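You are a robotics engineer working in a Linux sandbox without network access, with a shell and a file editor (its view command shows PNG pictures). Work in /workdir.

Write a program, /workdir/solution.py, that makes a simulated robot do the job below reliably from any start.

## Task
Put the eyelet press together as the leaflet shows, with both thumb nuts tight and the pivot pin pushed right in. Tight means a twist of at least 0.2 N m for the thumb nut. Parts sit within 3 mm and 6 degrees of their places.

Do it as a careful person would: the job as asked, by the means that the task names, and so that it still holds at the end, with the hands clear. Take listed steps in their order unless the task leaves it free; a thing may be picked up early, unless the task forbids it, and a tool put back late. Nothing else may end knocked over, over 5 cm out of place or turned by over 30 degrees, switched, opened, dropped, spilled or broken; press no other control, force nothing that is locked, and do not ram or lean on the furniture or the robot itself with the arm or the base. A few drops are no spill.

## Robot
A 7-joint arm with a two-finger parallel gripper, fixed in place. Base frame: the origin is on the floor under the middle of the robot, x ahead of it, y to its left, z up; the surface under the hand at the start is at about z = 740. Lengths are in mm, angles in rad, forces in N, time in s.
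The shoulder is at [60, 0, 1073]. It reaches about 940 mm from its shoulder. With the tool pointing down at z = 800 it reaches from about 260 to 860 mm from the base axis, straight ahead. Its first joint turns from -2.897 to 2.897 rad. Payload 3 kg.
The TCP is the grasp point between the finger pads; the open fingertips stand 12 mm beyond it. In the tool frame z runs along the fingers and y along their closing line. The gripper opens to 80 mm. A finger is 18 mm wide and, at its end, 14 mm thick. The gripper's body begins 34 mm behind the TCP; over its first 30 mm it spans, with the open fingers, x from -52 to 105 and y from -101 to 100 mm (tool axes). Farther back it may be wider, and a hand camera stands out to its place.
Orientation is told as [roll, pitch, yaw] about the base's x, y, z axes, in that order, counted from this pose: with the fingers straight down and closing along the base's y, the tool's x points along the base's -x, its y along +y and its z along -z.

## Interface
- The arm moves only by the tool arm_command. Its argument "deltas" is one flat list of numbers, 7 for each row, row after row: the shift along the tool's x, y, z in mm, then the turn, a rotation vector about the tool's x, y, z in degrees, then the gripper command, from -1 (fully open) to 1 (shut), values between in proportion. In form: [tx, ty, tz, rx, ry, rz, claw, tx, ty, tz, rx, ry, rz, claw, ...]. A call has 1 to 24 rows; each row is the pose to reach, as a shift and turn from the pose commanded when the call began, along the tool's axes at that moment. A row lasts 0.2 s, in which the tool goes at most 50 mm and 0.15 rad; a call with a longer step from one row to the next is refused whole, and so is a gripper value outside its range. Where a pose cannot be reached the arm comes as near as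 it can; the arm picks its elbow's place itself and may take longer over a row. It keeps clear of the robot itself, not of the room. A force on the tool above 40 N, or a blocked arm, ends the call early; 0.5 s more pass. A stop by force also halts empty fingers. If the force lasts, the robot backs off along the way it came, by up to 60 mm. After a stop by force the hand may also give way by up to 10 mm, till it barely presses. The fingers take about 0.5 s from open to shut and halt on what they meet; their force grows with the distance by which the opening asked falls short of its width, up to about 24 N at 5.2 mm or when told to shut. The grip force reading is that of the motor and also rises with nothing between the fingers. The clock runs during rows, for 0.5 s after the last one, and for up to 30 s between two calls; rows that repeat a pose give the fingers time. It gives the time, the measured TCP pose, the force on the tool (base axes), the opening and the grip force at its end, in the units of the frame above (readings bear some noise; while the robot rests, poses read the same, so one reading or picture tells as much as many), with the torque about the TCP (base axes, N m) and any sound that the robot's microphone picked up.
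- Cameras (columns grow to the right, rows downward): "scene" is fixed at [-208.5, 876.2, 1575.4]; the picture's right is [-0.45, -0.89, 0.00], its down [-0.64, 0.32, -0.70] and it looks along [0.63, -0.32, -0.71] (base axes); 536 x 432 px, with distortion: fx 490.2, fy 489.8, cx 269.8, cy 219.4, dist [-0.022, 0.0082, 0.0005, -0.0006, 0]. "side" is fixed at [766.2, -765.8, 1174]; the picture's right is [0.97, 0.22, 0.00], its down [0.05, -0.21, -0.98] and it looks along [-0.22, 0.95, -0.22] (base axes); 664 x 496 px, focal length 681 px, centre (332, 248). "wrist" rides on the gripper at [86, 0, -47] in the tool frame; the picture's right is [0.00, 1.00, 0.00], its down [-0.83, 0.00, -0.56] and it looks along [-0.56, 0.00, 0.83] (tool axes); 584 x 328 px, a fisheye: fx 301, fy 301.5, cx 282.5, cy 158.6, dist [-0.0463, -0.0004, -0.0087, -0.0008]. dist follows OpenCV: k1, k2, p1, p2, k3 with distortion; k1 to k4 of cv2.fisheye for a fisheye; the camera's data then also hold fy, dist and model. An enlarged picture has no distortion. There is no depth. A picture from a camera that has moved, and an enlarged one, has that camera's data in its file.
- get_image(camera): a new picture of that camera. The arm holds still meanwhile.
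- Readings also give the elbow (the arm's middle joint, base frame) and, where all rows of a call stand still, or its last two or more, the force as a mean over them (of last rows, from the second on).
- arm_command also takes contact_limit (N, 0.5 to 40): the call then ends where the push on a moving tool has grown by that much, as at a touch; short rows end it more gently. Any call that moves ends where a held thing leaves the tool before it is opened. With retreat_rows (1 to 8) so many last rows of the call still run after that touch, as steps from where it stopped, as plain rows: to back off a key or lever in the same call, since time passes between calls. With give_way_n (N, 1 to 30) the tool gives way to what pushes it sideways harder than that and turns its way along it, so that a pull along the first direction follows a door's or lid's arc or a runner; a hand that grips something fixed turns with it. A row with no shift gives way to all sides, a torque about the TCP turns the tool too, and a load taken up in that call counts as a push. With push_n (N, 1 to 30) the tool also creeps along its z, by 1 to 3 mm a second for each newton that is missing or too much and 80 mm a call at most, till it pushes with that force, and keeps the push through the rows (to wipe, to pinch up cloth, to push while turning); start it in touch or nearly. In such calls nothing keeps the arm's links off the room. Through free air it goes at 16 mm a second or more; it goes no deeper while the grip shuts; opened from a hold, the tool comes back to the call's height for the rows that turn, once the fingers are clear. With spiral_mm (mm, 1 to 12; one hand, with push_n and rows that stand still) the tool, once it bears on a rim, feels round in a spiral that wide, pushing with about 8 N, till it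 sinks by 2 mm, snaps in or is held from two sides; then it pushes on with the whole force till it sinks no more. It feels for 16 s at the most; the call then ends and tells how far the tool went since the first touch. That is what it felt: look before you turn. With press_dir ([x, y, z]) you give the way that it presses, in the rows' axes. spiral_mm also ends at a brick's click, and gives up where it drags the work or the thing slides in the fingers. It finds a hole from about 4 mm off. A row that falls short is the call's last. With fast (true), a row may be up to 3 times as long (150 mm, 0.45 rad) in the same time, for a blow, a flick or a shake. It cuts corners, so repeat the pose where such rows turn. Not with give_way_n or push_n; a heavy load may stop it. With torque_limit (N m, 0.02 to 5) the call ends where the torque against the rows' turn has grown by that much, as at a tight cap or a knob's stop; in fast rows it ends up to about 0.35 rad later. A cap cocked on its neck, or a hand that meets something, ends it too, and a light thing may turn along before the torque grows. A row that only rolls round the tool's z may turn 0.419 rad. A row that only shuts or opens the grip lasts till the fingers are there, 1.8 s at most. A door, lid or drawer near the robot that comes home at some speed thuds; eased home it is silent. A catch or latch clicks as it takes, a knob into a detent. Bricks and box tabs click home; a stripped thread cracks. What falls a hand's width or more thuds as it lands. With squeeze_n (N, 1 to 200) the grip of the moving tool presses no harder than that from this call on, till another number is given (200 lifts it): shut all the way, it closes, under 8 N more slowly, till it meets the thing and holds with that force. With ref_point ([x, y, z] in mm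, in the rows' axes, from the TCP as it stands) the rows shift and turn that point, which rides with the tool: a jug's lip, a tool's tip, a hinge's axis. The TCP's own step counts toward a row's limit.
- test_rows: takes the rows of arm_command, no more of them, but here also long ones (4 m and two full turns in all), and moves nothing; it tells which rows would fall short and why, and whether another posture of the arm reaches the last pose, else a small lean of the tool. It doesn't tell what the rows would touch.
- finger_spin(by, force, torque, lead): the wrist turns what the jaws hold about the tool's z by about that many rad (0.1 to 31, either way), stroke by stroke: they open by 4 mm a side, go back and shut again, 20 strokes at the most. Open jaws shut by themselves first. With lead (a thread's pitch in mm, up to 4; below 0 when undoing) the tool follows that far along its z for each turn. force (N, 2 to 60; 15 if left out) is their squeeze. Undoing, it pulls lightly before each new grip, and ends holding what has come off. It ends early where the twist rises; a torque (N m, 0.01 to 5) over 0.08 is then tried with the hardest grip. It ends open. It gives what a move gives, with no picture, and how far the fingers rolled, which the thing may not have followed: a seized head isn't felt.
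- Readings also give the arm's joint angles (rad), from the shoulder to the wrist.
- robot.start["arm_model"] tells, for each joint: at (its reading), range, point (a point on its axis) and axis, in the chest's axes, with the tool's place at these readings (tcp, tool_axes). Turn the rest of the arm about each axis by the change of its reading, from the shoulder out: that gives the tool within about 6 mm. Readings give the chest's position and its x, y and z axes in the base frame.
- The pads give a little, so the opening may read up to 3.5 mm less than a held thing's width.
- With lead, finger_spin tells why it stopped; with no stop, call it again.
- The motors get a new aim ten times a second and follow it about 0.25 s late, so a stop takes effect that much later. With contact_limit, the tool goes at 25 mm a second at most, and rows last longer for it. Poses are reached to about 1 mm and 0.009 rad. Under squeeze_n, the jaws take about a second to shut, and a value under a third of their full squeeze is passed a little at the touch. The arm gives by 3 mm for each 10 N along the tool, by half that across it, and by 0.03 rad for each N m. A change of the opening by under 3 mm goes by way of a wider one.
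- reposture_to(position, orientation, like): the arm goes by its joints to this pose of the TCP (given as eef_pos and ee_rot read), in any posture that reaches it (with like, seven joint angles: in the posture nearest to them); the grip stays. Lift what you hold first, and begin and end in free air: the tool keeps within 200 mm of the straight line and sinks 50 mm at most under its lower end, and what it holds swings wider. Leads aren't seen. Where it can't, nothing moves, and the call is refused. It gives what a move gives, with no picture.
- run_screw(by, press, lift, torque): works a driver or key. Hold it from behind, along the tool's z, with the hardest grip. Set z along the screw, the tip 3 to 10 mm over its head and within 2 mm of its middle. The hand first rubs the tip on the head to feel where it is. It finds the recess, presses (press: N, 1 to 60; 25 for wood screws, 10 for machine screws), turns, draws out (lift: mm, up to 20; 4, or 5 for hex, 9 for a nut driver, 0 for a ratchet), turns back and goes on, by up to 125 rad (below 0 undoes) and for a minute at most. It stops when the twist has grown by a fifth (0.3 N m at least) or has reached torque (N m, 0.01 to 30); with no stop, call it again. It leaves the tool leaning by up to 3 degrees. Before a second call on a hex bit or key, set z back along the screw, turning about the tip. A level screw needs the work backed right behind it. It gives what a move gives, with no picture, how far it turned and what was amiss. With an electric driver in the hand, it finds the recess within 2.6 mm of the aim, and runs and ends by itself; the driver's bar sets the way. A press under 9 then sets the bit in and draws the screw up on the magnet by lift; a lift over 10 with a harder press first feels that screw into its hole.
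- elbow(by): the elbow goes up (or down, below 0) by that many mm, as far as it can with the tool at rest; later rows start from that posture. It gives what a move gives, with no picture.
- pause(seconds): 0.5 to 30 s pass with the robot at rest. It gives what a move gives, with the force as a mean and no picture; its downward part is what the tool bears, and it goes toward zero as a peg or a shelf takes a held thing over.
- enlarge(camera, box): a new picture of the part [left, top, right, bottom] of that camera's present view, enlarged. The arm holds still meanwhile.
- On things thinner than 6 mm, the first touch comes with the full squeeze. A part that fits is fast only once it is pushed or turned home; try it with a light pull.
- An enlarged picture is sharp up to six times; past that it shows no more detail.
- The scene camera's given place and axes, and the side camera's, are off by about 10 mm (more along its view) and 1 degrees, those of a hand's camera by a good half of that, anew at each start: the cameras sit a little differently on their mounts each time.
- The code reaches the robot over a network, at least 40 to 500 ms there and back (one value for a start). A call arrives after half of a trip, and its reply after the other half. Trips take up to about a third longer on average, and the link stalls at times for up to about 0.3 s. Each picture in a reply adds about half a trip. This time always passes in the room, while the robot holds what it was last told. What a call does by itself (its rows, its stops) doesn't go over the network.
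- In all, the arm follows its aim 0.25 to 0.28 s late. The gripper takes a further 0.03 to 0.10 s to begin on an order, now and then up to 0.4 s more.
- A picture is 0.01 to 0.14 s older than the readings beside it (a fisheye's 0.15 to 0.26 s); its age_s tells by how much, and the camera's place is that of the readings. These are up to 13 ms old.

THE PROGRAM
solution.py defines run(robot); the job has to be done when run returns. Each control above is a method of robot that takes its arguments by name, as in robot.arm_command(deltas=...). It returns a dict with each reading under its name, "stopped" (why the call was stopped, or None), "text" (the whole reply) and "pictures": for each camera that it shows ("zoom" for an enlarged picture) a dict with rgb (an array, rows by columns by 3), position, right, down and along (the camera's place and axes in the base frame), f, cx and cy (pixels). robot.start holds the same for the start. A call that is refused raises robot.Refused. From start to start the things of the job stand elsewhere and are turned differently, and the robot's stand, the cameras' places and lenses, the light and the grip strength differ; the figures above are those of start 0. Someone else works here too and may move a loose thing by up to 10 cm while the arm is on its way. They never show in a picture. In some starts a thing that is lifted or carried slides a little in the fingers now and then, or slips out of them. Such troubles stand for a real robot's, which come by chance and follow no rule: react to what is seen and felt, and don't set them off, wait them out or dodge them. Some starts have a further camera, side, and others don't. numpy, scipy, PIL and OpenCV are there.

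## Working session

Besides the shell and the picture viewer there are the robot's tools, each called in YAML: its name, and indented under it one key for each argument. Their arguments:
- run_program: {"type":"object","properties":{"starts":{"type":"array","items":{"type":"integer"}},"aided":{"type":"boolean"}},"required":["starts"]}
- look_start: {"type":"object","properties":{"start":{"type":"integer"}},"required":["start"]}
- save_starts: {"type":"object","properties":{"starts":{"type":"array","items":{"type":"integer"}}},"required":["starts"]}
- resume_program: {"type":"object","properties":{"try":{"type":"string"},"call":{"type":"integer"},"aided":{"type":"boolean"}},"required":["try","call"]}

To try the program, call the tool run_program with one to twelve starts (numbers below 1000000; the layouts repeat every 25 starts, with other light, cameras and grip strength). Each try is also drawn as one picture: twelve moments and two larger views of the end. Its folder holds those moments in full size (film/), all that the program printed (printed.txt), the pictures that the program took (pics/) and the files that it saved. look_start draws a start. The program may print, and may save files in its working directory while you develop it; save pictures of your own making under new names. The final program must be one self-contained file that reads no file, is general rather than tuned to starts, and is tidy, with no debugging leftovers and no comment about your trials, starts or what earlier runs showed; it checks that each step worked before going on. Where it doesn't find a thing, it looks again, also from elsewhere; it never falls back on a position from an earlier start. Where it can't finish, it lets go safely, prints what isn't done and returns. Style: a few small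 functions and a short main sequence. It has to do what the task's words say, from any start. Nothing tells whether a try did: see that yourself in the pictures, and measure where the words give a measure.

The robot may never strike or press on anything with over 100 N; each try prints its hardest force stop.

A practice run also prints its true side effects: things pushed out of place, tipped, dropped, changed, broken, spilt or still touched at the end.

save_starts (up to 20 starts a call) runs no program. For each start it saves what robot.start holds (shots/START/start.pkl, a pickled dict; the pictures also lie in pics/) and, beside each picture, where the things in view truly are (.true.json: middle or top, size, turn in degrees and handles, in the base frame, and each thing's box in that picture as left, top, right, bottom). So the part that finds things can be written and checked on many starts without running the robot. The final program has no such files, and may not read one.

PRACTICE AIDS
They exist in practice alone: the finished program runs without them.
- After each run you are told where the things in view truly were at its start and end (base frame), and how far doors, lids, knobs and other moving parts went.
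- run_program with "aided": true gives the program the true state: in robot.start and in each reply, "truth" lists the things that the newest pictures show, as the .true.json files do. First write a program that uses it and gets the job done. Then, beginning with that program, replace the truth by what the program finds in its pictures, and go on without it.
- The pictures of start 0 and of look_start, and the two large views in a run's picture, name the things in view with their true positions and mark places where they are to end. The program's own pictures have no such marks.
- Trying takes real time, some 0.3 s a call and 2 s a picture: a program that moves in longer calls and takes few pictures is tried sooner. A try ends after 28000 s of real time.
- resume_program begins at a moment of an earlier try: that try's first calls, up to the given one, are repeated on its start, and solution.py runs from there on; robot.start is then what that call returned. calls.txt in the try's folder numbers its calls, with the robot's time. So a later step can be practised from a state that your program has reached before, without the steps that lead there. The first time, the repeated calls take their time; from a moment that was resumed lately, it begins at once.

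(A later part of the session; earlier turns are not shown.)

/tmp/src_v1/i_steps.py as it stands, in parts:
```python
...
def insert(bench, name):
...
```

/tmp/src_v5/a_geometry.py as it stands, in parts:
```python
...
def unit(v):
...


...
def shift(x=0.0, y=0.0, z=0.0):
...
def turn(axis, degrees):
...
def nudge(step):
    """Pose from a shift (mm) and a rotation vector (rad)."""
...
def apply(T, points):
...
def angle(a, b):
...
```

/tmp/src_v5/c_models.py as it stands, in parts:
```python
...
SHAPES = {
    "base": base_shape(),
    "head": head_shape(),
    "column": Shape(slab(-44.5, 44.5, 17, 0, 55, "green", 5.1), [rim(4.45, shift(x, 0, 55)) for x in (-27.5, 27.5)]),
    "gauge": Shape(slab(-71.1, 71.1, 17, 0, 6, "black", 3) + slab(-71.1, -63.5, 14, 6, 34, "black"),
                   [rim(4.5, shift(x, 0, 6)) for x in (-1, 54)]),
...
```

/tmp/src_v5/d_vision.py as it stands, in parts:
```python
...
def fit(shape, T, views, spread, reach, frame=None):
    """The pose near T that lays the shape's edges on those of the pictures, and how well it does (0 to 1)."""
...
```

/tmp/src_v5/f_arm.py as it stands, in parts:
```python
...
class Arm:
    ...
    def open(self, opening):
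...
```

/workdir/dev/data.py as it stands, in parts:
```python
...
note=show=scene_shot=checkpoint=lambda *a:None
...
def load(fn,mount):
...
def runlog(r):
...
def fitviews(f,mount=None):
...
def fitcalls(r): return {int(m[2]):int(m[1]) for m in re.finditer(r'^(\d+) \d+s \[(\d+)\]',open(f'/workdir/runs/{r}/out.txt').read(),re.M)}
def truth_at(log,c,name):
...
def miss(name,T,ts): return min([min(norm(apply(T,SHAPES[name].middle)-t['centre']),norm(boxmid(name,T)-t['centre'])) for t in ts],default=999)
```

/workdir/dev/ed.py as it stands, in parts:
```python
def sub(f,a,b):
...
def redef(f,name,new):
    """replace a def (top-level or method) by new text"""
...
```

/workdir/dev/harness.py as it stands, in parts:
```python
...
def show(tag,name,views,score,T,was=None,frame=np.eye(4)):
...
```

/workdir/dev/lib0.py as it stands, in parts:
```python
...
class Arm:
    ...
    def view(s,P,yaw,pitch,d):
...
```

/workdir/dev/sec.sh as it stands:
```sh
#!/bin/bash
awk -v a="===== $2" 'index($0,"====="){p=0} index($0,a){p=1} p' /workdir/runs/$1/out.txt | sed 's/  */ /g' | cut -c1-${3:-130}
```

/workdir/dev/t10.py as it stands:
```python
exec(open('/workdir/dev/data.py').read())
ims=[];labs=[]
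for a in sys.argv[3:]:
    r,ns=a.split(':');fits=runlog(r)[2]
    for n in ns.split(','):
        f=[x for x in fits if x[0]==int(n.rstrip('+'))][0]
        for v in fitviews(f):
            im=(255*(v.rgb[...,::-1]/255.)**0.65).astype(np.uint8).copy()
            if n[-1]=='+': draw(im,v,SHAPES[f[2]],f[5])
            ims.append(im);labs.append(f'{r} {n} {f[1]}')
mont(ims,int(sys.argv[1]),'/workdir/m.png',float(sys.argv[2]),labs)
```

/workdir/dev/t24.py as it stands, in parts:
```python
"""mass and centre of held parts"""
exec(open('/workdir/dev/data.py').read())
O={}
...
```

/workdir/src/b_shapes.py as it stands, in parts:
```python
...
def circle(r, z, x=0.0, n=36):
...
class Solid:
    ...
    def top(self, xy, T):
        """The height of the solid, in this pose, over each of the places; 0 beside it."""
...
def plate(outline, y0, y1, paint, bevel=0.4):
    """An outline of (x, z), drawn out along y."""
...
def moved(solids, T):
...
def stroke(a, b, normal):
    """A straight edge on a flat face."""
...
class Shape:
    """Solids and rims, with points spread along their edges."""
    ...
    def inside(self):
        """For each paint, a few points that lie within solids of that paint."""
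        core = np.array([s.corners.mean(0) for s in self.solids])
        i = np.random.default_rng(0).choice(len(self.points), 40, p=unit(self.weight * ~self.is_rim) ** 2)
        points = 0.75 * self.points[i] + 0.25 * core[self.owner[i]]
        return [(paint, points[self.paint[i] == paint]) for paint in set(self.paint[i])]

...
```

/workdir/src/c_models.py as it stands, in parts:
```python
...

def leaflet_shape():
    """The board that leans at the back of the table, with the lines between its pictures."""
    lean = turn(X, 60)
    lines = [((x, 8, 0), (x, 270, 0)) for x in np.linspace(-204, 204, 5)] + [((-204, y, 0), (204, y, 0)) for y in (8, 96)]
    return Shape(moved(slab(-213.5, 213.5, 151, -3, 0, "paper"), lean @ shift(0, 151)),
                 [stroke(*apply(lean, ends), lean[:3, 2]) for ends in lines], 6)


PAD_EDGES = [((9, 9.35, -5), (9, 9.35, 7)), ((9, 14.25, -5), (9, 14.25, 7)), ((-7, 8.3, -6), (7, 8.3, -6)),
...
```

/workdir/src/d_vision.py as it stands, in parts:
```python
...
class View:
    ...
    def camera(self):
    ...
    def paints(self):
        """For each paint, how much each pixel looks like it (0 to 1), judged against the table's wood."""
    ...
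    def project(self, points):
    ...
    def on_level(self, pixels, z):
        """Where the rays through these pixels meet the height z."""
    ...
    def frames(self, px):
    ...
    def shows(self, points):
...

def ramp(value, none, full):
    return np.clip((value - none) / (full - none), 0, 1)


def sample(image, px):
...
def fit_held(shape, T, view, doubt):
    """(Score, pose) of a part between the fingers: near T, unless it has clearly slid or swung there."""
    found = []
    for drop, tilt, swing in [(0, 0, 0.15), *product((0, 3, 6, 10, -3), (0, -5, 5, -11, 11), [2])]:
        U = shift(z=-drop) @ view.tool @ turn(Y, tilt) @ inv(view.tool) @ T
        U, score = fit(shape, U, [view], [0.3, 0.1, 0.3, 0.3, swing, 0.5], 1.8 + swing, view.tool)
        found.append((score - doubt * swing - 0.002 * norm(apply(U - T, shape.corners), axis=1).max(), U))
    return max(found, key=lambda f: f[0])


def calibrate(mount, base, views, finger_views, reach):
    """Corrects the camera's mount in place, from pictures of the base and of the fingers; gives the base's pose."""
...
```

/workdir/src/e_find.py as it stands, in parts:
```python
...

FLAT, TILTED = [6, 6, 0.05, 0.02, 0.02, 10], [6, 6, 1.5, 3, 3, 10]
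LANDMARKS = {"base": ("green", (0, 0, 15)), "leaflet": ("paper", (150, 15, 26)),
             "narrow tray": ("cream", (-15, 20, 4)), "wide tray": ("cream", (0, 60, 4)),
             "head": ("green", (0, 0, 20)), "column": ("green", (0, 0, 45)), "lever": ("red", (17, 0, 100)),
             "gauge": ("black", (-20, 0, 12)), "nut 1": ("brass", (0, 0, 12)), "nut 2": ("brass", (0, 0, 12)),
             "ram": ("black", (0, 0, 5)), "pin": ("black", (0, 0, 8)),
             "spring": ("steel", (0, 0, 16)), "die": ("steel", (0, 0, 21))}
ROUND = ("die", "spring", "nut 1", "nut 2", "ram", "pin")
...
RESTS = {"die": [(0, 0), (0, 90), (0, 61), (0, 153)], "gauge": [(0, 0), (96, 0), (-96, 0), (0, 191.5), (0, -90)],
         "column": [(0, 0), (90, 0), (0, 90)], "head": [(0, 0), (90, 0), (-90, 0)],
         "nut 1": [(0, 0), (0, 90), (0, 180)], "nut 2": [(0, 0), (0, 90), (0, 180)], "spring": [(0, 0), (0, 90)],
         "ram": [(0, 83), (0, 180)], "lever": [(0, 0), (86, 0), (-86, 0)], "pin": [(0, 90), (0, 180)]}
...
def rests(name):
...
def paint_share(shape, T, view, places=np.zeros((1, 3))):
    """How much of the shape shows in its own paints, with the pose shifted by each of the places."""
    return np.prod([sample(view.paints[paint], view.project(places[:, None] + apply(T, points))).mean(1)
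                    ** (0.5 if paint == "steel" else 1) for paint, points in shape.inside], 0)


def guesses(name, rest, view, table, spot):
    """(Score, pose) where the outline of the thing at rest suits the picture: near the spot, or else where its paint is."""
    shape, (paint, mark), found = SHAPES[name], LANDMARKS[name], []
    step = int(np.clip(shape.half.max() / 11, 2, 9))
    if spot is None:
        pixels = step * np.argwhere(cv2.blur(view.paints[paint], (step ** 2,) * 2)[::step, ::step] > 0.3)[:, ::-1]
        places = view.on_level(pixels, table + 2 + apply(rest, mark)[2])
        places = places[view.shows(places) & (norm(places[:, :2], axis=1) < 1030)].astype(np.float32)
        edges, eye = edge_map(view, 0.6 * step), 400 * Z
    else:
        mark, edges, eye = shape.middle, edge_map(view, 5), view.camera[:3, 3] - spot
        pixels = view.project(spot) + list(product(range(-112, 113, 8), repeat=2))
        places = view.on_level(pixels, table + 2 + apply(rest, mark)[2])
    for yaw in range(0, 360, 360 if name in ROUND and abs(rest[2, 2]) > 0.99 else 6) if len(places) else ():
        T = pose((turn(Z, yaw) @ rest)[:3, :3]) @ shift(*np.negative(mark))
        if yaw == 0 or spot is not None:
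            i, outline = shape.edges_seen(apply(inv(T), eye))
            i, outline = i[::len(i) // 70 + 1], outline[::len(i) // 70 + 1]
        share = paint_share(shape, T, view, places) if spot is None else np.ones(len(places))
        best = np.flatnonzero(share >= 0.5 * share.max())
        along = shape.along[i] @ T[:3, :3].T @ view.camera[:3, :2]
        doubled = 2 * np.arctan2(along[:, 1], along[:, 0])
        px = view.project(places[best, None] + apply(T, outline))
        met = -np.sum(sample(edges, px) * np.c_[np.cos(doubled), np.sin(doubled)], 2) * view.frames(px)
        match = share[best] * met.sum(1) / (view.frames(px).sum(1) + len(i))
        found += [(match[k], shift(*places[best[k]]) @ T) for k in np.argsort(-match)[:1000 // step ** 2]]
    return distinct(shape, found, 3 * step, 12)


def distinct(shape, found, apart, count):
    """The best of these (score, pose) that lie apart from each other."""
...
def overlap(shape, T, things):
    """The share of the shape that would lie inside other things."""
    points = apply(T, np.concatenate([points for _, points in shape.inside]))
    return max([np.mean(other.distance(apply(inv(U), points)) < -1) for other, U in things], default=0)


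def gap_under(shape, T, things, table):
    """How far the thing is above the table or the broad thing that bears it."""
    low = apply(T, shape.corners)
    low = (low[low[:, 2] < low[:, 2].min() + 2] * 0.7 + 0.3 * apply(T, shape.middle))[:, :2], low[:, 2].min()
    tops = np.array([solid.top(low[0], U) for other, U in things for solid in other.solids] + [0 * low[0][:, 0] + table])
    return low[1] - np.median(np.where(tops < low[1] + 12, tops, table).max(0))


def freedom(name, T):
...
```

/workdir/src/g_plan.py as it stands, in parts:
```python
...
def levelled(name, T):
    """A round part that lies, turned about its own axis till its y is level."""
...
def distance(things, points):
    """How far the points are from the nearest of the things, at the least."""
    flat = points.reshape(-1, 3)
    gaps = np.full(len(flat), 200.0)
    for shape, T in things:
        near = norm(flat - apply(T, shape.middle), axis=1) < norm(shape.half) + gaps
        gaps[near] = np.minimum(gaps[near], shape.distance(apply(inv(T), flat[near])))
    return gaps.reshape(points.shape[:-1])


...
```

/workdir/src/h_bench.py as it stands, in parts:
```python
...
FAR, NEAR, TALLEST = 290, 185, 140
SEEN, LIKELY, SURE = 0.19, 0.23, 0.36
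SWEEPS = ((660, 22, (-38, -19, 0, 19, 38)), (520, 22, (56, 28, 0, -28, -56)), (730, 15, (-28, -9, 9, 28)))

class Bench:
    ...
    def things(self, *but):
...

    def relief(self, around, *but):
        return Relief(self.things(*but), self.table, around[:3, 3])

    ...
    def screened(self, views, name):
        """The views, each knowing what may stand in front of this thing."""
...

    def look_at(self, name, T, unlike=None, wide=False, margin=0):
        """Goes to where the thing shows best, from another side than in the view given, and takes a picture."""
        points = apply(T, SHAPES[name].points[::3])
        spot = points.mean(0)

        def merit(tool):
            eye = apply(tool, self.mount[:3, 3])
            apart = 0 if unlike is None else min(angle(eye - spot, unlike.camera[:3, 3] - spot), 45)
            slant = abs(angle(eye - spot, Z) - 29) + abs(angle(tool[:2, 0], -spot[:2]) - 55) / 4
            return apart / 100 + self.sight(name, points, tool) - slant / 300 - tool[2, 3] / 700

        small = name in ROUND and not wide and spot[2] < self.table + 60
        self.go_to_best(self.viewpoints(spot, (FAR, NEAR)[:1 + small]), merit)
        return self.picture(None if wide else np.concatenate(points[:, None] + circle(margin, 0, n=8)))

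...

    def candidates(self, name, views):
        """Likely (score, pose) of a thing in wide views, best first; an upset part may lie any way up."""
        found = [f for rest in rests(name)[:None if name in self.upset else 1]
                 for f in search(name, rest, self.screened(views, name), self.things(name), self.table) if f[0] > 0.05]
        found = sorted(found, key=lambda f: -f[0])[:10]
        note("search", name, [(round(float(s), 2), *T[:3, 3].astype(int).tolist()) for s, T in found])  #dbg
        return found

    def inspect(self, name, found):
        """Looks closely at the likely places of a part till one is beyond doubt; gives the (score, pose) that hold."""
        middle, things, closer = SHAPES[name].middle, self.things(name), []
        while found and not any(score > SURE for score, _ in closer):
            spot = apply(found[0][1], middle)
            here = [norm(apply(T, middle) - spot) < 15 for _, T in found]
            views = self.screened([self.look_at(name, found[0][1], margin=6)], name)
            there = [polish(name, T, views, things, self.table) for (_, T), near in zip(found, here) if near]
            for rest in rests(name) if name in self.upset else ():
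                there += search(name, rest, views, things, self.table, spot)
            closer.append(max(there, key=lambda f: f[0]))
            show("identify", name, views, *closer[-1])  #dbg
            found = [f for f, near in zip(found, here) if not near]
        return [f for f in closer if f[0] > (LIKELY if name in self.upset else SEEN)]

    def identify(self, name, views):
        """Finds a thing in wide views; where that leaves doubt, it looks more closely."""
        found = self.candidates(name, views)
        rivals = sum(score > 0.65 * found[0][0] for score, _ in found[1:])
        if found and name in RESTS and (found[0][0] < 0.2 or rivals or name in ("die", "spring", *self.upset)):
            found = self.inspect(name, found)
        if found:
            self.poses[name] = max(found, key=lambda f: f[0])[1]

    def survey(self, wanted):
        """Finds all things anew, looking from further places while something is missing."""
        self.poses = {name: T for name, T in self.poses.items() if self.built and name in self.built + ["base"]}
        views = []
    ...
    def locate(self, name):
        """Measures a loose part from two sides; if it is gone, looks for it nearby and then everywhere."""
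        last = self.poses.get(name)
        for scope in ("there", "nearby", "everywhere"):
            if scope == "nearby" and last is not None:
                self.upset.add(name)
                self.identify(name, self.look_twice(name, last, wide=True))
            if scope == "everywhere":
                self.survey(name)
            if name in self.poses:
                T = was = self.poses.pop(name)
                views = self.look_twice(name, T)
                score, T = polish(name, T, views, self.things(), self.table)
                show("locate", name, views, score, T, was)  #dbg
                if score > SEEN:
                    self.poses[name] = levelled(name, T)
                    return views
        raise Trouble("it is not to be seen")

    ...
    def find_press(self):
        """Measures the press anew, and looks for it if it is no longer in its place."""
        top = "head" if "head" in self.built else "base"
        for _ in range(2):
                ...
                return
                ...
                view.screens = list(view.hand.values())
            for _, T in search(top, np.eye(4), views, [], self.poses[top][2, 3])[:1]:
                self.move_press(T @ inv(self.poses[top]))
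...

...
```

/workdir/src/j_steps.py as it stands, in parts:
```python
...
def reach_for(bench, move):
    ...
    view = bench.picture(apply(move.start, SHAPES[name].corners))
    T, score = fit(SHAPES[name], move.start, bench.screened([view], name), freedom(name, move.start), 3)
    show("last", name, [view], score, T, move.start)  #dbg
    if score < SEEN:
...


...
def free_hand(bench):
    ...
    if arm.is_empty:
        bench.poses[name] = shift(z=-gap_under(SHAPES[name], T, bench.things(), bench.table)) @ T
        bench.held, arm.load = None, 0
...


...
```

```bash
cd /workdir && cat > /tmp/e5.py <<'E'
import sys; sys.path.insert(0,'/workdir/dev')
from ed import *
sub('e_','FLAT, TILTED = [6, 6, 0.05, 0.02, 0.02, 10], [6, 6, 1.5, 3, 3, 10]\n','''Scene = namedtuple("Scene", "things table fixtures")

# How far (mm, degrees) a fit may stray from its guess, and the scores that a fit should reach.
FLAT, TILTED, PROPPED = [6, 6, 0.05, 0.02, 0.02, 10], [6, 6, 1.5, 3, 3, 10], [6, 6, 6, 10, 10, 10]
SEEN, LIKELY, SURE = 0.19, 0.26, 0.36
# Each thing's main paint and a point that has it, in the order in which they are looked for.
''')
sub('h_','\nSEEN, LIKELY, SURE = 0.19, 0.23, 0.36','')
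sub('b_','return [(paint, points[self.paint[i] == paint]) for paint in set(self.paint[i])]','return {paint: points[self.paint[i] == paint] for paint in set(self.paint[i])}')
sub('e_','for paint, points in shape.inside], 0)','for paint, points in shape.inside.items()], 0)')
sub('e_','np.concatenate([points for _, points in shape.inside])','np.concatenate(list(shape.inside.values()))')
sub('e_','def guesses(name, rest, view, table, spot):','def guesses(name, rest, view, scene, spot):')
sub('e_','''        places = view.on_level(pixels, table + 2 + apply(rest, mark)[2])
        places = places[view.shows(places) & (norm(places[:, :2], axis=1) < 1030)].astype(np.float32)
''','''        places = view.on_level(pixels, scene.table + 2 + apply(rest, mark)[2])
        places = places[(distance(scene.fixtures, places) < 199) if name in RESTS else norm(places[:, :2], axis=1) < 1030]
        places = places[view.shows(places)].astype(np.float32)
''')
sub('e_','        places = view.on_level(pixels, table + 2','        places = view.on_level(pixels, scene.table + 2')
redef('e_','gap_under','''
def gap_under(shape, T, scene):
    """How far the thing is above the table or the broad thing that bears it."""
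    corners = apply(T, shape.corners)
    low = corners[:, 2].min()
    feet = 0.7 * corners[corners[:, 2] < low + 2, :2] + 0.3 * apply(T, shape.middle)[:2]
    tops = np.array([solid.top(feet, U) for other, U in scene.things for solid in other.solids] + [0 * feet[:, 0]])
    return low - np.median(np.maximum(np.where(tops < low + 12, tops, 0).max(0), scene.table))
''')
redef('e_','freedom','''
def credibility(name, T, views, scene):
    """How well the pose makes sense (0 to 1): borne by something, not inside anything, and of the right paint."""
    shape, paint = SHAPES[name], LANDMARKS[name][0]
    points = apply(T, shape.points[::4])
    gap = min(points[:, 2].min() - scene.table, max(distance(scene.things, points).min(), 0))
    looks = max(paint_share(shape, T, view)[0] ** 0.5 if view.wide else
                ramp(sample(view.paints[paint], view.project(apply(T, shape.inside[paint])[None])).mean(),
                     0, 0.15 if paint == "steel" else 0.5) for view in views)
    return looks * ramp(overlap(shape, T, scene.things), 0.35, 0.05) * ramp(abs(gap), 25, 5)
''')
redef('e_','refine','''
def refine(name, T, views, reach, scene, spread=None):
    """(Score, pose) of a thing that rests on the table or on other things, fitted from near T."""
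    shape, spread = SHAPES[name], spread or (TILTED if name == "gauge" or T[2, 2] < 0.999 else FLAT)
    views = [view for view in views if view.frames(view.project(apply(T, shape.points))).any()] or views
    if spread is FLAT:
        ray = apply(T, LANDMARKS[name][1]) - np.mean([view.camera[:3, 3] for view in views], 0)
        T = shift(*-ray / ray[2] * gap_under(shape, T, scene)) @ T
    T, score = fit(shape, T, views, spread, reach)
    return score * credibility(name, T, views, scene), T
''')
redef('e_','polish','''
def polish(name, T, views, scene):
    """The best (score, pose) from T and from poses turned a little against it."""
    about, reach = shift(*apply(T, LANDMARKS[name][1])), np.clip(SHAPES[name].half.max() / 7, 3, 7)
    turns = {"lever": [turn(Z, a) for a in (-30, -15, 15, 30)], "gauge": [turn(T[:3, 1], a) for a in (-14, -7, 7, 14)],
             "ram": [turn(T[:3, 1], a) for a in (-12, 12)], "pin": [turn(T[:3, 1], -10)]}.get(name, [])
    turns += [shift(*x * T[:3, 0]) for x in (-102, 102)] * (name == "leaflet")
    turns += [shift(*way) for way in circle(2, 0, n=5)] * (name in ROUND)
    return best(refine(name, about @ D @ inv(about) @ T, views, reach, scene) for D in [np.eye(4)] + turns)
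''')
redef('e_','search','''
def search(name, rest, views, scene, spot=None):
    """Likely (score, pose) of the thing where it rests this way up, best first."""
    shape, size = SHAPES[name], SHAPES[name].half.max()
    rough = [(match, T) for view in views for match, T in guesses(name, rest, view, scene, spot)
             if overlap(shape, T, scene.things) < 0.5]
    found = distinct(shape, [refine(name, T, views, np.clip(size / 7, 3, 12), scene)
                             for _, T in distinct(shape, rough, 5 + size / 8, 16)], 10, 4)
    return distinct(shape, [polish(name, T, views, scene) for _, T in found], 10, 4)


def examine(name, starts, views, scene, upset):
    """The best (score, pose) in close views. In case of doubt it tries all ways for the part to lie or be propped up."""
    shape, found = SHAPES[name], [polish(name, T, views, scene) for T in starts]
    if best(found)[0] > (0.5 if upset else SURE):
        return best(found)
    for rest in rests(name)[:None if upset else 1]:
        found += search(name, rest, views, scene, apply(starts[0], shape.middle))
    steps = np.random.default_rng(0).normal(size=(72, 6)) * np.repeat([1 + shape.half.max() / 15, 0.14], 3)
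    for k, step in enumerate(steps if best(found)[0] > SEEN / 2 else ()):
        _, T = distinct(shape, found, 12, 1 + k % 3 * (k < 48))[-1]
        about = shift(*apply(T, shape.middle))
        score, T = refine(name, about @ nudge(step) @ inv(about) @ T, views, 5, scene, PROPPED)
        found.append((0.9 * score, T))
    return best(found)
''')
sub('d_','''def ramp(value''','''def best(found):
    """The best of some (score, pose)."""
    return max(found, key=lambda f: f[0], default=(0, None))


def ramp(value''')
sub('d_','    return max(found, key=lambda f: f[0])\n\n\ndef calibrate','    return best(found)\n\n\ndef calibrate')
# distance goes with the shapes
import re
g=open('/workdir/src/g_plan.py').read();m=re.search(r'def distance\(things.*?\n\n\n',g,re.S);open('/workdir/src/g_plan.py','w').write(g.replace(m[0],''))
b=open('/workdir/src/b_shapes.py').read().rstrip('\n');open('/workdir/src/b_shapes.py','w').write(b+'\n\n\n'+m[0].rstrip('\n').replace('at the least.','at the least; 200 mm stands for far.')+'\n')
redef('c_','leaflet_shape','''
def leaflet_shape():
    """The stand at the back of the table, with the lines between the pictures on its face."""
    lean = turn(X, 60)
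    lines = [((x, 8, 0), (x, 270, 0)) for x in np.linspace(-204, 204, 5)] + [((-204, y, 0), (204, y, 0)) for y in (8, 96)]
    return Shape(moved(plate([(0, 0), (184, 0), (151, 261.5)], -213.5, 213.5, "paper"), turn(Z, 90)),
                 [stroke(*apply(lean, ends), lean[:3, 2]) for ends in lines], 6)
''')
sub('h_','''    def relief(self''','''    def scene(self, name):
        """What is around this thing."""
        return Scene(self.things(name), self.table, self.things("leaflet", *RESTS))

    def relief(self''')
redef('h_','candidates','''
    def candidates(self, name, views):
        """Likely (score, pose) of a thing in wide views, best first; an upset part may lie any way up."""
        found = [f for rest in rests(name)[:None if name in self.upset else 1]
                 for f in search(name, rest, self.screened(views, name), self.scene(name)) if f[0] > 0.05]
        found = sorted(found, key=lambda f: -f[0])[:10]
        note("search", name, [(round(float(s), 2), *T[:3, 3].astype(int).tolist()) for s, T in found])  #dbg
        return found
''')
redef('h_','inspect','''
    def inspect(self, name, poses):
        """Looks closely at the likely poses of a part, place by place, till one is beyond doubt."""
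        found = []
        while len(poses) and best(found)[0] < SURE:
            here = norm((poses - poses[0]) @ np.r_[SHAPES[name].middle, 1], axis=1) < 10 + SHAPES[name].half.max() / 3
            views = self.screened([self.look_at(name, poses[0])], name)
            found.append(examine(name, poses[here], views, self.scene(name), name in self.upset))
            show("identify", name, views, *found[-1])  #dbg
            poses = poses[~here]
        return best(found)
''')
redef('h_','identify','''
    def identify(self, name, views):
        """Finds a thing in wide views; where that leaves doubt about a part, it looks more closely."""
        found = self.candidates(name, views)
        score, T = best(found)
        rivals = any(other > 0.65 * score for other, _ in found[1:])
        if name in RESTS and (score < 0.2 or rivals or name in ("die", "spring", *self.upset)):
            score, T = self.inspect(name, np.array([T for _, T in found]))
            score -= LIKELY
        if score > 0:
            self.poses[name] = T
''')
sub('h_','def look_at(self, name, T, unlike=None, wide=False, margin=0):','def look_at(self, name, T, unlike=None, wide=False):')
sub('h_','circle(margin, 0, n=8)','circle(8 * (name in self.upset), 0, n=8)')
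sub('h_','score, T = polish(name, T, views, self.things(), self.table)','score, T = examine(name, [T], views, self.scene(name), name in self.upset)')
sub('h_','''                if score > SEEN:
                    self.poses[name] = levelled(name, T)
                    return views
''','''                if score > (SEEN if scope == "everywhere" else LIKELY):
                    self.poses[name] = levelled(name, T)
                    return
''')
sub('h_','search(top, np.eye(4), views, [], self.poses[top][2, 3])','search(top, np.eye(4), views, Scene([], self.poses[top][2, 3], []))')
sub('j_','freedom(name, move.start), 3)','[6, 6, 0.1, 0.05, 0.05, 10], 3)')
sub('j_','gap_under(SHAPES[name], T, bench.things(), bench.table)','gap_under(SHAPES[name], T, bench.scene(name))')
E
python /tmp/e5.py; python - <<'E'
import pickle
st,log,fits,states=pickle.load(open('/workdir/runs/020_start57/log.pkl','rb'))
print([t for t in st['truth'] if 'leaf' in t['name']])
E
cat > dev/t25.py <<'E'
"""examine() on logged close views that were missed or false"""
exec(open('/workdir/dev/data.py').read())
R=sum([pickle.load(open(f,'rb')) for f in sorted(glob.glob('/tmp/sc0*.pkl'))],[])
sel={'near':lambda r:(4<=r[4]<25 and r[5]<0.4 or r[4]<4 and r[5]<0.3),'false':lambda r:r[4]>=25 and r[5]>0.2}[sys.argv[1]]
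R=[r for r in R if sel(r)][int(sys.argv[2])::int(sys.argv[3])];last=None
for r,n,tag,name,m,sc,pt,tilt in R:
    if r!=last: st,log,fits,_=runlog(r);C=fitcalls(r);last=r
    f=fits[n];name=f[2];vs=fitviews(f);t0=time.time();P={k:(SHAPES[k],U) for k,U in f[7].items() if k!=name}
    S=Scene(list(P.values()),f[8],[P[k] for k in P if 'tray' in k or k=='base'])
    if distance(S.fixtures,f[5][None,:3,3])[0]>199: continue
    s,T=examine(name,[f[5]],vs,S,True);ts=truth_at(log,C[n],name)
    print(r[:3],r[9:],n,tag[:3],name,f'{sc:.2f}/{m:.0f} -> {s:.2f}/{miss(name,T,ts):.0f} tilt {angle(T[:3,2],Z):.0f}/{tilt} {time.time()-t0:.0f}s',flush=True)
E
export OMP_NUM_THREADS=1; (timeout 560 python dev/t25.py near 0 2 > /tmp/a.txt 2>&1 & timeout 560 python dev/t25.py near 1 2 > /tmp/b.txt 2>&1; wait); sort -k1,2 -k3n /tmp/a.txt /tmp/b.txt
```

```text
[]
019 25 2 ide column 0.18/12 -> 0.55/1 tilt 0/0 3s
019 25 50 ide column 0.28/10 -> 0.56/2 tilt 84/85 4s
019 25 51 ide column 0.19/14 -> 0.56/2 tilt 84/85 4s
019 26 3 ide lever 0.12/18 -> 0.34/1 tilt 0/0 6s
019 26 29 loc column 0.13/13 -> 0.52/1 tilt 0/0 9s
019 35 3 ide lever 0.06/20 -> 0.35/2 tilt 0/0 6s
019 35 5 ide gauge 0.28/4 -> 0.52/2 tilt 1/0 8s
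019 35 7 ide ram 0.31/6 -> 0.52/3 tilt 83/83 0s
019 35 77 loc lever 0.29/3 -> 0.45/1 tilt 0/0 14s
019 36 2 ide column 0.19/12 -> 0.56/1 tilt 0/0 3s
019 36 11 ide pin 0.39/5 -> 0.43/4 tilt 92/90 3s
019 40 4 ide lever 0.12/12 -> 0.37/1 tilt 0/0 7s
019 40 14 ide die 0.05/5 -> 0.40/1 tilt 91/91 5s
019 40 20 ide lever 0.11/9 -> 0.37/0 tilt 0/0 6s
019 40 27 ide die 0.10/12 -> 0.25/7 tilt 89/91 5s
019 40 71 ide die 0.15/3 -> 0.41/1 tilt 91/91 5s
019 40 78 ide lever 0.15/6 -> 0.36/1 tilt 0/0 6s
019 40 86 ide die 0.27/7 -> 0.42/2 tilt 91/91 5s
019 40 88 ide die 0.24/2 -> 0.42/2 tilt 91/91 5s
019 40 108 loc die 0.25/8 -> 0.38/0 tilt 91/91 11s
019 43 2 ide lever 0.39/4 -> 0.39/4 tilt 0/0 6s
019 43 11 ide die 0.27/2 -> 0.30/3 tilt 92/91 5s
019 43 12 ide die 0.10/8 -> 0.29/1 tilt 92/91 5s
019 43 16 ide die 0.14/11 -> 0.37/2 tilt 91/91 5s
019 43 17 loc die 0.24/1 -> 0.29/1 tilt 91/91 11s
019 43 19 loc die 0.04/7 -> 0.47/1 tilt 61/61 10s
019 43 20 ide die 0.19/2 -> 0.49/1 tilt 61/61 5s
019 43 21 ide die 0.17/5 -> 0.49/1 tilt 61/61 5s
019 43 31 ide die 0.12/4 -> 0.49/1 tilt 61/61 5s
019 43 38 loc die 0.18/5 -> 0.50/0 tilt 61/61 10s
019 43 53 ide column 0.18/5 -> 0.48/1 tilt 0/0 4s
019 48 2 ide column 0.16/12 -> 0.52/2 tilt 0/0 3s
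019 49 3 ide lever 0.08/19 -> 0.42/2 tilt 0/0 6s
019 49 5 ide gauge 0.24/5 -> 0.49/3 tilt 7/6 6s
019 49 39 ide nut 1 0.16/7 -> 0.59/2 tilt 0/0 4s
019 49 40 ide nut 1 0.18/8 -> 0.59/2 tilt 0/0 4s
019 49 41 ide nut 1 0.16/8 -> 0.59/2 tilt 0/0 4s
019 63 3 ide column 0.16/12 -> 0.53/1 tilt 0/0 3s
019 63 5 ide gauge 0.25/11 -> 0.46/2 tilt 1/0 7s
019 63 22 ide gauge 0.19/15 -> 0.46/2 tilt 96/96 8s
019 63 24 loc gauge 0.18/13 -> 0.46/2 tilt 95/96 20s
019 63 27 ide column 0.16/14 -> 0.55/2 tilt 0/0 4s
020 54 75 loc ram 0.14/13 -> 0.51/0 tilt 83/83 9s
020 54 105 loc pin 0.15/5 -> 0.59/1 tilt 90/90 8s
020 55 15 loc gauge 0.10/10 -> 0.59/1 tilt 21/21 17s
020 55 46 loc head 0.05/14 -> 0.56/1 tilt 0/0 13s
020 57 26 ide column 0.27/14 -> 0.54/2 tilt 0/0 4s
020 57 27 ide column 0.29/17 -> 0.54/1 tilt 0/0 4s
020 57 34 ide column 0.25/21 -> 0.25/21 tilt 92/0 4s
020 59 46 loc nut 1 0.27/3 -> 0.58/1 tilt 90/90 0s
020 59 52 loc nut 1 0.11/7 -> 0.59/0 tilt 0/0 7s
020 60 8 loc die 0.08/12 -> 0.46/1 tilt 91/91 14s
020 60 58 loc nut 1 0.19/7 -> 0.55/1 tilt 0/0 7s
020 61 20 ide gauge 0.22/6 -> 0.46/2 tilt 7/7 7s
020 61 32 loc gauge 0.29/1 -> 0.48/1 tilt 7/7 19s
020 61 41 ide gauge 0.33/6 -> 0.33/26 tilt 167/16 8s
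020 61 42 ide gauge 0.32/7 -> 0.33/9 tilt 115/16 9s
020 61 72 loc nut 1 0.16/3 -> 0.54/1 tilt 90/90 0s
020 62 32 loc head 0.04/23 -> 0.53/0 tilt 0/0 14s
020 62 98 ide lever 0.15/25 -> 0.23/26 tilt 92/75 7s
020 64 34 loc column 0.29/1 -> 0.35/2 tilt 0/0 9s
020 64 64 loc spring 0.12/10 -> 0.34/1 tilt 87/90 8s
020 64 98 ide lever 0.17/5 -> 0.32/2 tilt 8/8 7s
020 64 99 ide lever 0.13/5 -> 0.29/2 tilt 8/8 7s
020 64 123 ide lever 0.15/20 -> 0.31/2 tilt 8/8 6s
020 64 146 ide lever 0.17/7 -> 0.31/3 tilt 8/8 8s
020 64 178 ide lever 0.12/24 -> 0.09/62 tilt 85/8 4s
020 64 190 ide lever 0.15/15 -> 0.32/1 tilt 8/8 8s
020 65 22 loc gauge 0.22/3 -> 0.30/2 tilt 1/0 15s
020 65 103 loc lever 0.22/7 -> 0.28/2 tilt 2/2 14s
020 68 51 loc nut 1 0.25/4 -> 0.57/1 tilt 91/90 0s
020 68 62 loc spring 0.16/4 -> 0.47/2 tilt 0/0 8s
020 68 73 loc ram 0.23/5 -> 0.47/1 tilt 91/91 9s
020 68 75 loc ram 0.28/4 -> 0.51/2 tilt 91/91 0s
```

```bash
cd /workdir && export OMP_NUM_THREADS=1; (timeout 560 python dev/t25.py false 0 2 > /tmp/a.txt 2>&1 & timeout 560 python dev/t25.py false 1 2 > /tmp/b.txt 2>&1; wait); sort -k1,2 -k3n /tmp/a.txt /tmp/b.txt | awk '{split($8,a,"/"); if(a[1]>0.17) print}'; cat /tmp/a.txt /tmp/b.txt | wc -l; python dev/t10.py 4 0.7 020_start64:34 020_start65:22,103 020_start61:41,42
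```

```text
019 35 8 ide ram 0.22/424 -> 0.29/413 tilt 88/83 4s
019 35 11 ide pin 0.22/648 -> 0.23/641 tilt 80/90 4s
019 36 12 ide die 0.25/259 -> 0.35/257 tilt 151/0 5s
019 40 7 ide die 0.26/279 -> 0.35/278 tilt 148/0 5s
019 40 46 loc die 0.24/234 -> 0.33/231 tilt 156/91 10s
019 40 58 ide die 0.27/372 -> 0.37/376 tilt 60/91 5s
019 40 62 loc die 0.23/372 -> 0.33/371 tilt 157/91 10s
019 43 58 ide die 0.29/210 -> 0.37/210 tilt 152/61 6s
019 43 59 ide die 0.24/211 -> 0.32/210 tilt 152/61 6s
019 43 66 ide spring 0.24/385 -> 0.21/379 tilt 101/0 3s
019 43 73 loc die 0.24/210 -> 0.29/209 tilt 159/61 14s
020 53 2 ide spring 0.31/93 -> 0.32/93 tilt 0/0 3s
020 57 39 loc column 0.20/86 -> 0.19/67 tilt 10/0 7s
020 61 43 ide gauge 0.34/27 -> 0.33/5 tilt 102/16 9s
020 62 70 loc ram 0.21/728 -> 0.29/737 tilt 98/83 9s
020 62 177 ide ram 0.26/339 -> 0.21/339 tilt 166/83 4s
020 62 221 ide ram 0.20/475 -> 0.21/473 tilt 80/83 4s
020 68 5 ide spring 0.33/143 -> 0.33/143 tilt 0/0 4s
28
```

View /workdir/m.png

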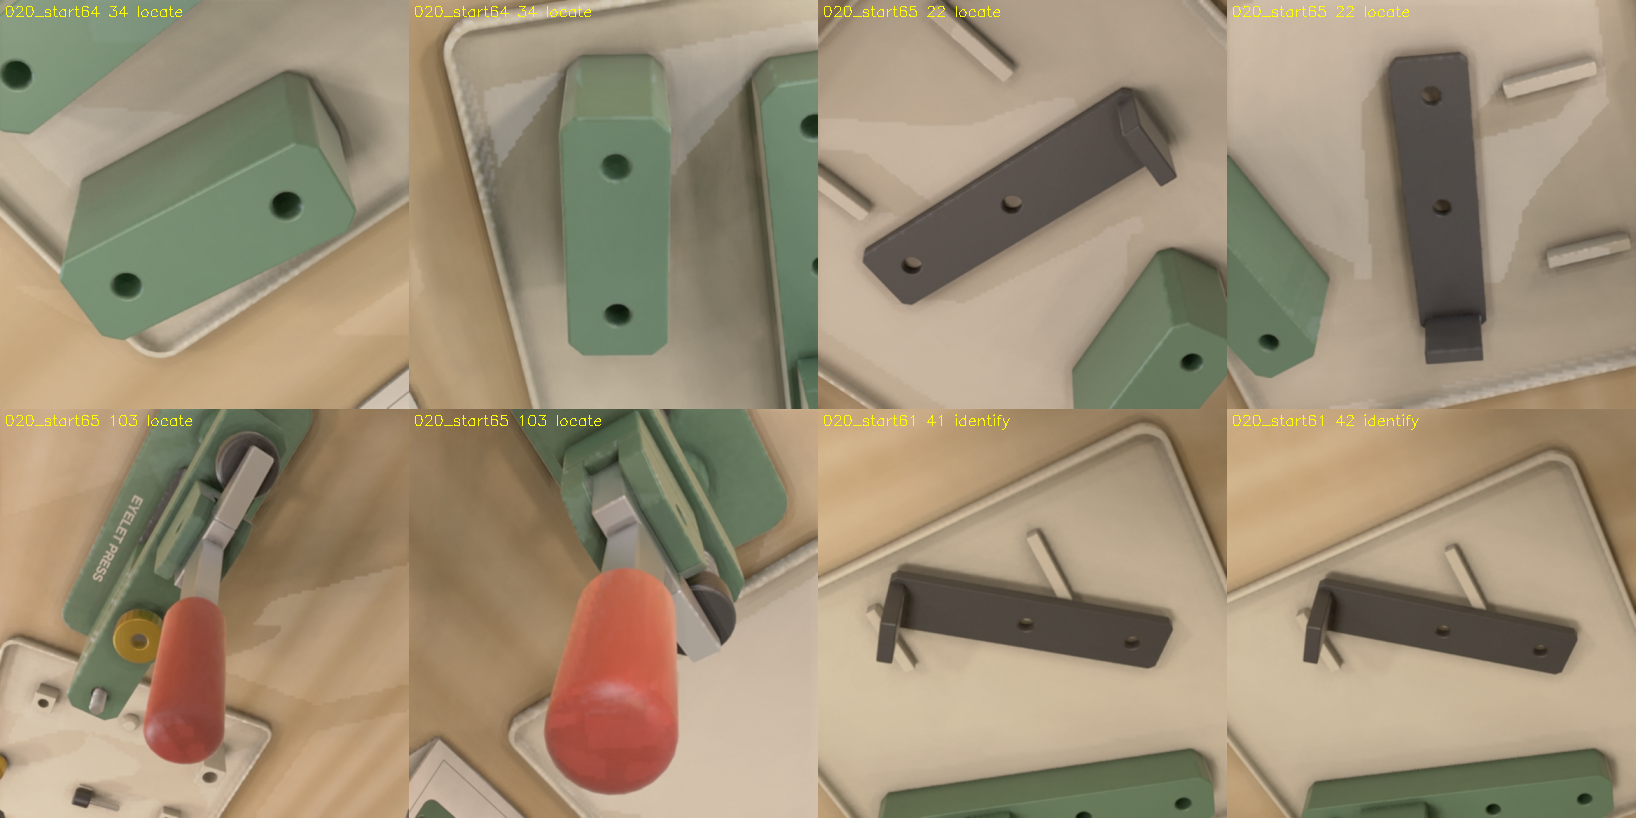

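```bash
cd /workdir && cat > dev/t26.py <<'E'
exec(open('/workdir/dev/data.py').read())
for a in sys.argv[1:]:
    r,n=a.split(':');st,log,fits,_=runlog(r);f=fits[int(n)];vs=fitviews(f);c=fitcalls(r)[int(n)];S=SHAPES[f[2]]
    print(a,truth_at(log,c,f[2])[0]['centre'],apply(f[5],S.middle),[(l[0][:3],round(l[2].get('time_s',0),1)) for l in log[c-6:c]])
    for v in vs:
        T,s=fit(S,f[5],[v],FLAT,5);print('  ',round(s,2),apply(T,S.middle),v.camera[:3,3])
    T,s=fit(S,f[5],vs,[6,6,6,.02,.02,10],5);print('  z free',round(s,2),apply(T,S.middle))
    for l in log[c-4:c]: print('     ',l[0],l[2].get('eef_pos'),l[2].get('ee_rot'))
E
python dev/t26.py 020_start64:34 020_start65:22; sh dev/sec.sh 020_start65 lever 120 | grep -v "search\|identify\|press" | head -32 | tail -22
```

```text
020_start64:34 [422.0, 650.0, 771.0] [421.98 649.48 771.17] [('rep', 499.4), ('enl', 0), ('rep', 503.6), ('enl', 0), ('rep', 507.6), ('enl', 0)]
   0.5 [422.55 649.79 771.16] [ 253.21  658.84 1085.95]
   0.5 [421.97 647.67 771.15] [ 499.08  498.96 1086.25]
  z free 0.33 [421.19 649.57 772.76]
      reposture_to [335.2, 655.9, 1029.4] [-0.002, 0.086, -0.051]
      enlarge None None
      reposture_to [461.8, 571.0, 1029.9] [0.0, 0.082, 2.037]
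      enlarge None None
020_start65:22 [373.0, 616.0, 761.0] [374.42 615.46 758.65] [('enl', 0), ('arm', 591.3), ('rep', 593.2), ('enl', 0), ('rep', 597.8), ('enl', 0)]
   0.46 [374.4  615.33 758.65] [ 173.09  630.24 1083.54]
   0.39 [374.01 616.64 758.66] [ 462.88  459.91 1083.25]
  z free 0.4 [374.88 615.31 757.86]
      reposture_to [247.0, 632.6, 1030.5] [0.002, 0.087, -0.006]
      enlarge None None
      reposture_to [423.1, 523.8, 1029.6] [0.0, 0.082, 2.091]
      enlarge None None
729 2068s sink [-0.38 0.63 -1.86] [-0.76 -0.16 4. ] 0.57
736 2084s [97] seated lever score 0.49 moved [-3.73 -0.32 -4.07] [ 0.09 -1.5 -0.04]
742 2097s [99] seated lever score 0.45 moved [-4.21 0.83 -4.35] [ 0.13 -1.44 0.57]
746 2107s [100] seated lever score 0.46 moved [-4.47 0.4 -4.13] [ 0.17 -1.42 0.63]
752 2117s [102] seated lever score 0.45 moved [-4.56 0.89 -4.32] [ 0.16 -1.38 0.77]
756 2123s [103] locate lever score 0.22 moved [-2.85 0.98 6.26] [-0. 0. 2.37]
756 2123s plan lever seat cost 2.13 0.0 0.0 slant (0, 0) at [ 19.14 0. 116.7 ] z [-0. 0. -1.] x [ 1. -0. -0.]
758 2127s [104] last lever score 0.27 moved [ 2.82 -1.09 -0. ] [-0. -0. -3.48]
762 2137s down [-0.08 -0.28 0.52]
764 2142s lifted 20.9 19.8 39.4
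767 2143s [106] hold lever score 0.25 moved [0.28 0.3 3.19] [-0.31 0.72 0.03]
771 2149s [108] hold lever score 0.36 moved [-0.01 0.14 0.02] [ 0.01 0.04 -0.31]
777 2158s sink [-1.11 -1.44 23.66] [-0.25 0.82 -1. ] 0.2
778 2161s sink [-0.94 -0.89 12.02] [-0.54 -0.21 -0.6 ] 0.14
779 2164s sink [-0.68 -0.91 2.56] [1.18 0.22 2.9 ] 0.2
780 2166s sink [-0.68 -0.91 2.56] [ 1.44 -0.1 3.4 ] 0.2
781 2166s [109] hold lever score 0.33 moved [ 0.19 -0.48 0.16] [0.45 0.04 0.02]
788 2182s [110] seated lever score 0.47 moved [-3.68 -0.55 -4.15] [ 0.14 -1.47 1.43]
794 2194s [112] seated lever score 0.45 moved [-4.05 0.33 -4.25] [ 0.07 -1.73 0.53]
798 2202s [113] seated lever score 0.45 moved [-4.27 0.46 -4.41] [ 0.09 -1.66 0.67]
804 2214s [115] seated lever score 0.44 moved [-3.98 0.27 -4.15] [ 0.12 -1.64 0.7 ]
808 2223s [116] locate lever score 0.27 moved [-1.17 0.84 2.53] [-0. -0. 3.87]
```

```bash
cd /workdir && cat > dev/t27.py <<'E'
"""single-view errors in the camera's level axes"""
exec(open('/workdir/dev/data.py').read())
for r in sys.argv[1:]:
    st,log,fits,_=runlog(r);C=fitcalls(r);print(r,end=': ');k=0
    for f in fits:
        if f[1]!='locate' or f[5][2,2]<0.999 or f[2] in('lever','gauge') or k>8: continue
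        c=C[f[0]];ts=truth_at(log,c,f[2]);S=SHAPES[f[2]]
        if miss(f[2],f[5],ts)>4: continue
        t=min(ts,key=lambda t:norm(apply(f[5],S.middle)-t['centre']));calls=[i for i in range(c) if log[i][0]=='enlarge'][-2:];k+=1
        print(f[2][:3],end=' ')
        for v,i in zip(fitviews(f),calls):
            T,s=fit(S,f[5],[v],FLAT,3);e=apply(T,S.middle)-t['centre'];a=unit(v.camera[:2,0])
            print(f'{log[i-1][0][0]}({e[:2]@a:.1f},{e[0]*a[1]-e[1]*a[0]:.1f})',end=' ')
    print()
print([l[2] for l in log if l[0]=='enlarge'][5]['text'][:600])
E
python dev/t27.py 020_start64 020_start65 020_start61 019_start25 019_start49 019_start63 019_start35
```

```text
020_start64: die a(-0.1,-0.2) a(0.1,0.6) col r(-0.2,0.6) r(1.1,-2.1) col r(-1.6,0.8) r(0.1,-0.7) hea r(0.4,0.6) r(-0.4,-0.2) nut a(0.2,-0.0) a(0.1,0.4) nut a(-0.2,-0.4) a(0.4,0.1) spr a(0.1,0.7) a(-0.5,-0.6) spr a(0.0,0.9) a(-0.5,-0.3) 
020_start65: die a(0.7,-0.9) a(-0.8,-0.1) col r(0.2,0.3) r(-1.2,-1.3) hea r(0.8,-0.2) r(-1.0,-0.4) nut a(0.6,-0.9) a(-0.6,-0.7) spr a(-1.1,1.3) a(1.2,-0.4) 
020_start61: die a(-0.2,0.9) a(-0.3,0.1) col r(-0.7,-0.4) r(0.5,-0.1) hea r(-0.7,-1.6) r(0.4,-0.8) nut a(-0.1,0.4) a(-0.1,0.5) spr a(-0.8,0.3) a(0.4,-0.7) spr a(0.1,0.9) a(-0.4,-0.3) 
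019_start25: die r(-0.4,-0.6) r(-0.7,-0.2) die r(-1.2,-0.2) r(-0.8,0.1) col r(0.0,-1.4) r(0.9,0.6) hea r(-0.6,-1.2) r(1.3,0.1) nut r(0.8,0.2) r(-0.6,-0.7) nut r(-0.7,-0.1) r(0.4,-0.5) nut r(-0.5,-0.5) r(0.2,0.2) spr r(-1.1,-0.2) r(1.2,0.5) 
019_start49: die r(-0.2,-0.7) r(0.1,0.0) col r(-0.6,-1.7) r(1.1,0.0) hea r(-0.8,-1.5) r(1.1,-1.0) nut r(-1.3,0.1) r(0.1,-1.5) nut r(-1.2,-0.7) r(0.8,-1.4) nut r(-0.7,-0.6) r(0.7,-1.1) spr r(-1.3,-0.2) r(1.0,-0.8) 
019_start63: die r(-0.0,0.9) r(-0.7,-0.7) 
019_start35: die r(-1.1,0.5) r(-0.6,-1.2) col r(-0.9,0.1) r(-0.5,-0.8) hea r(-0.8,-0.2) r(0.7,-0.9) nut r(-1.0,0.8) r(-0.7,-1.3) nut r(-2.1,0.5) r(-1.1,-0.4) spr r(-0.1,1.4) r(-0.9,-1.1) 
1.33 times; it has an f, cx and cy of its own
```

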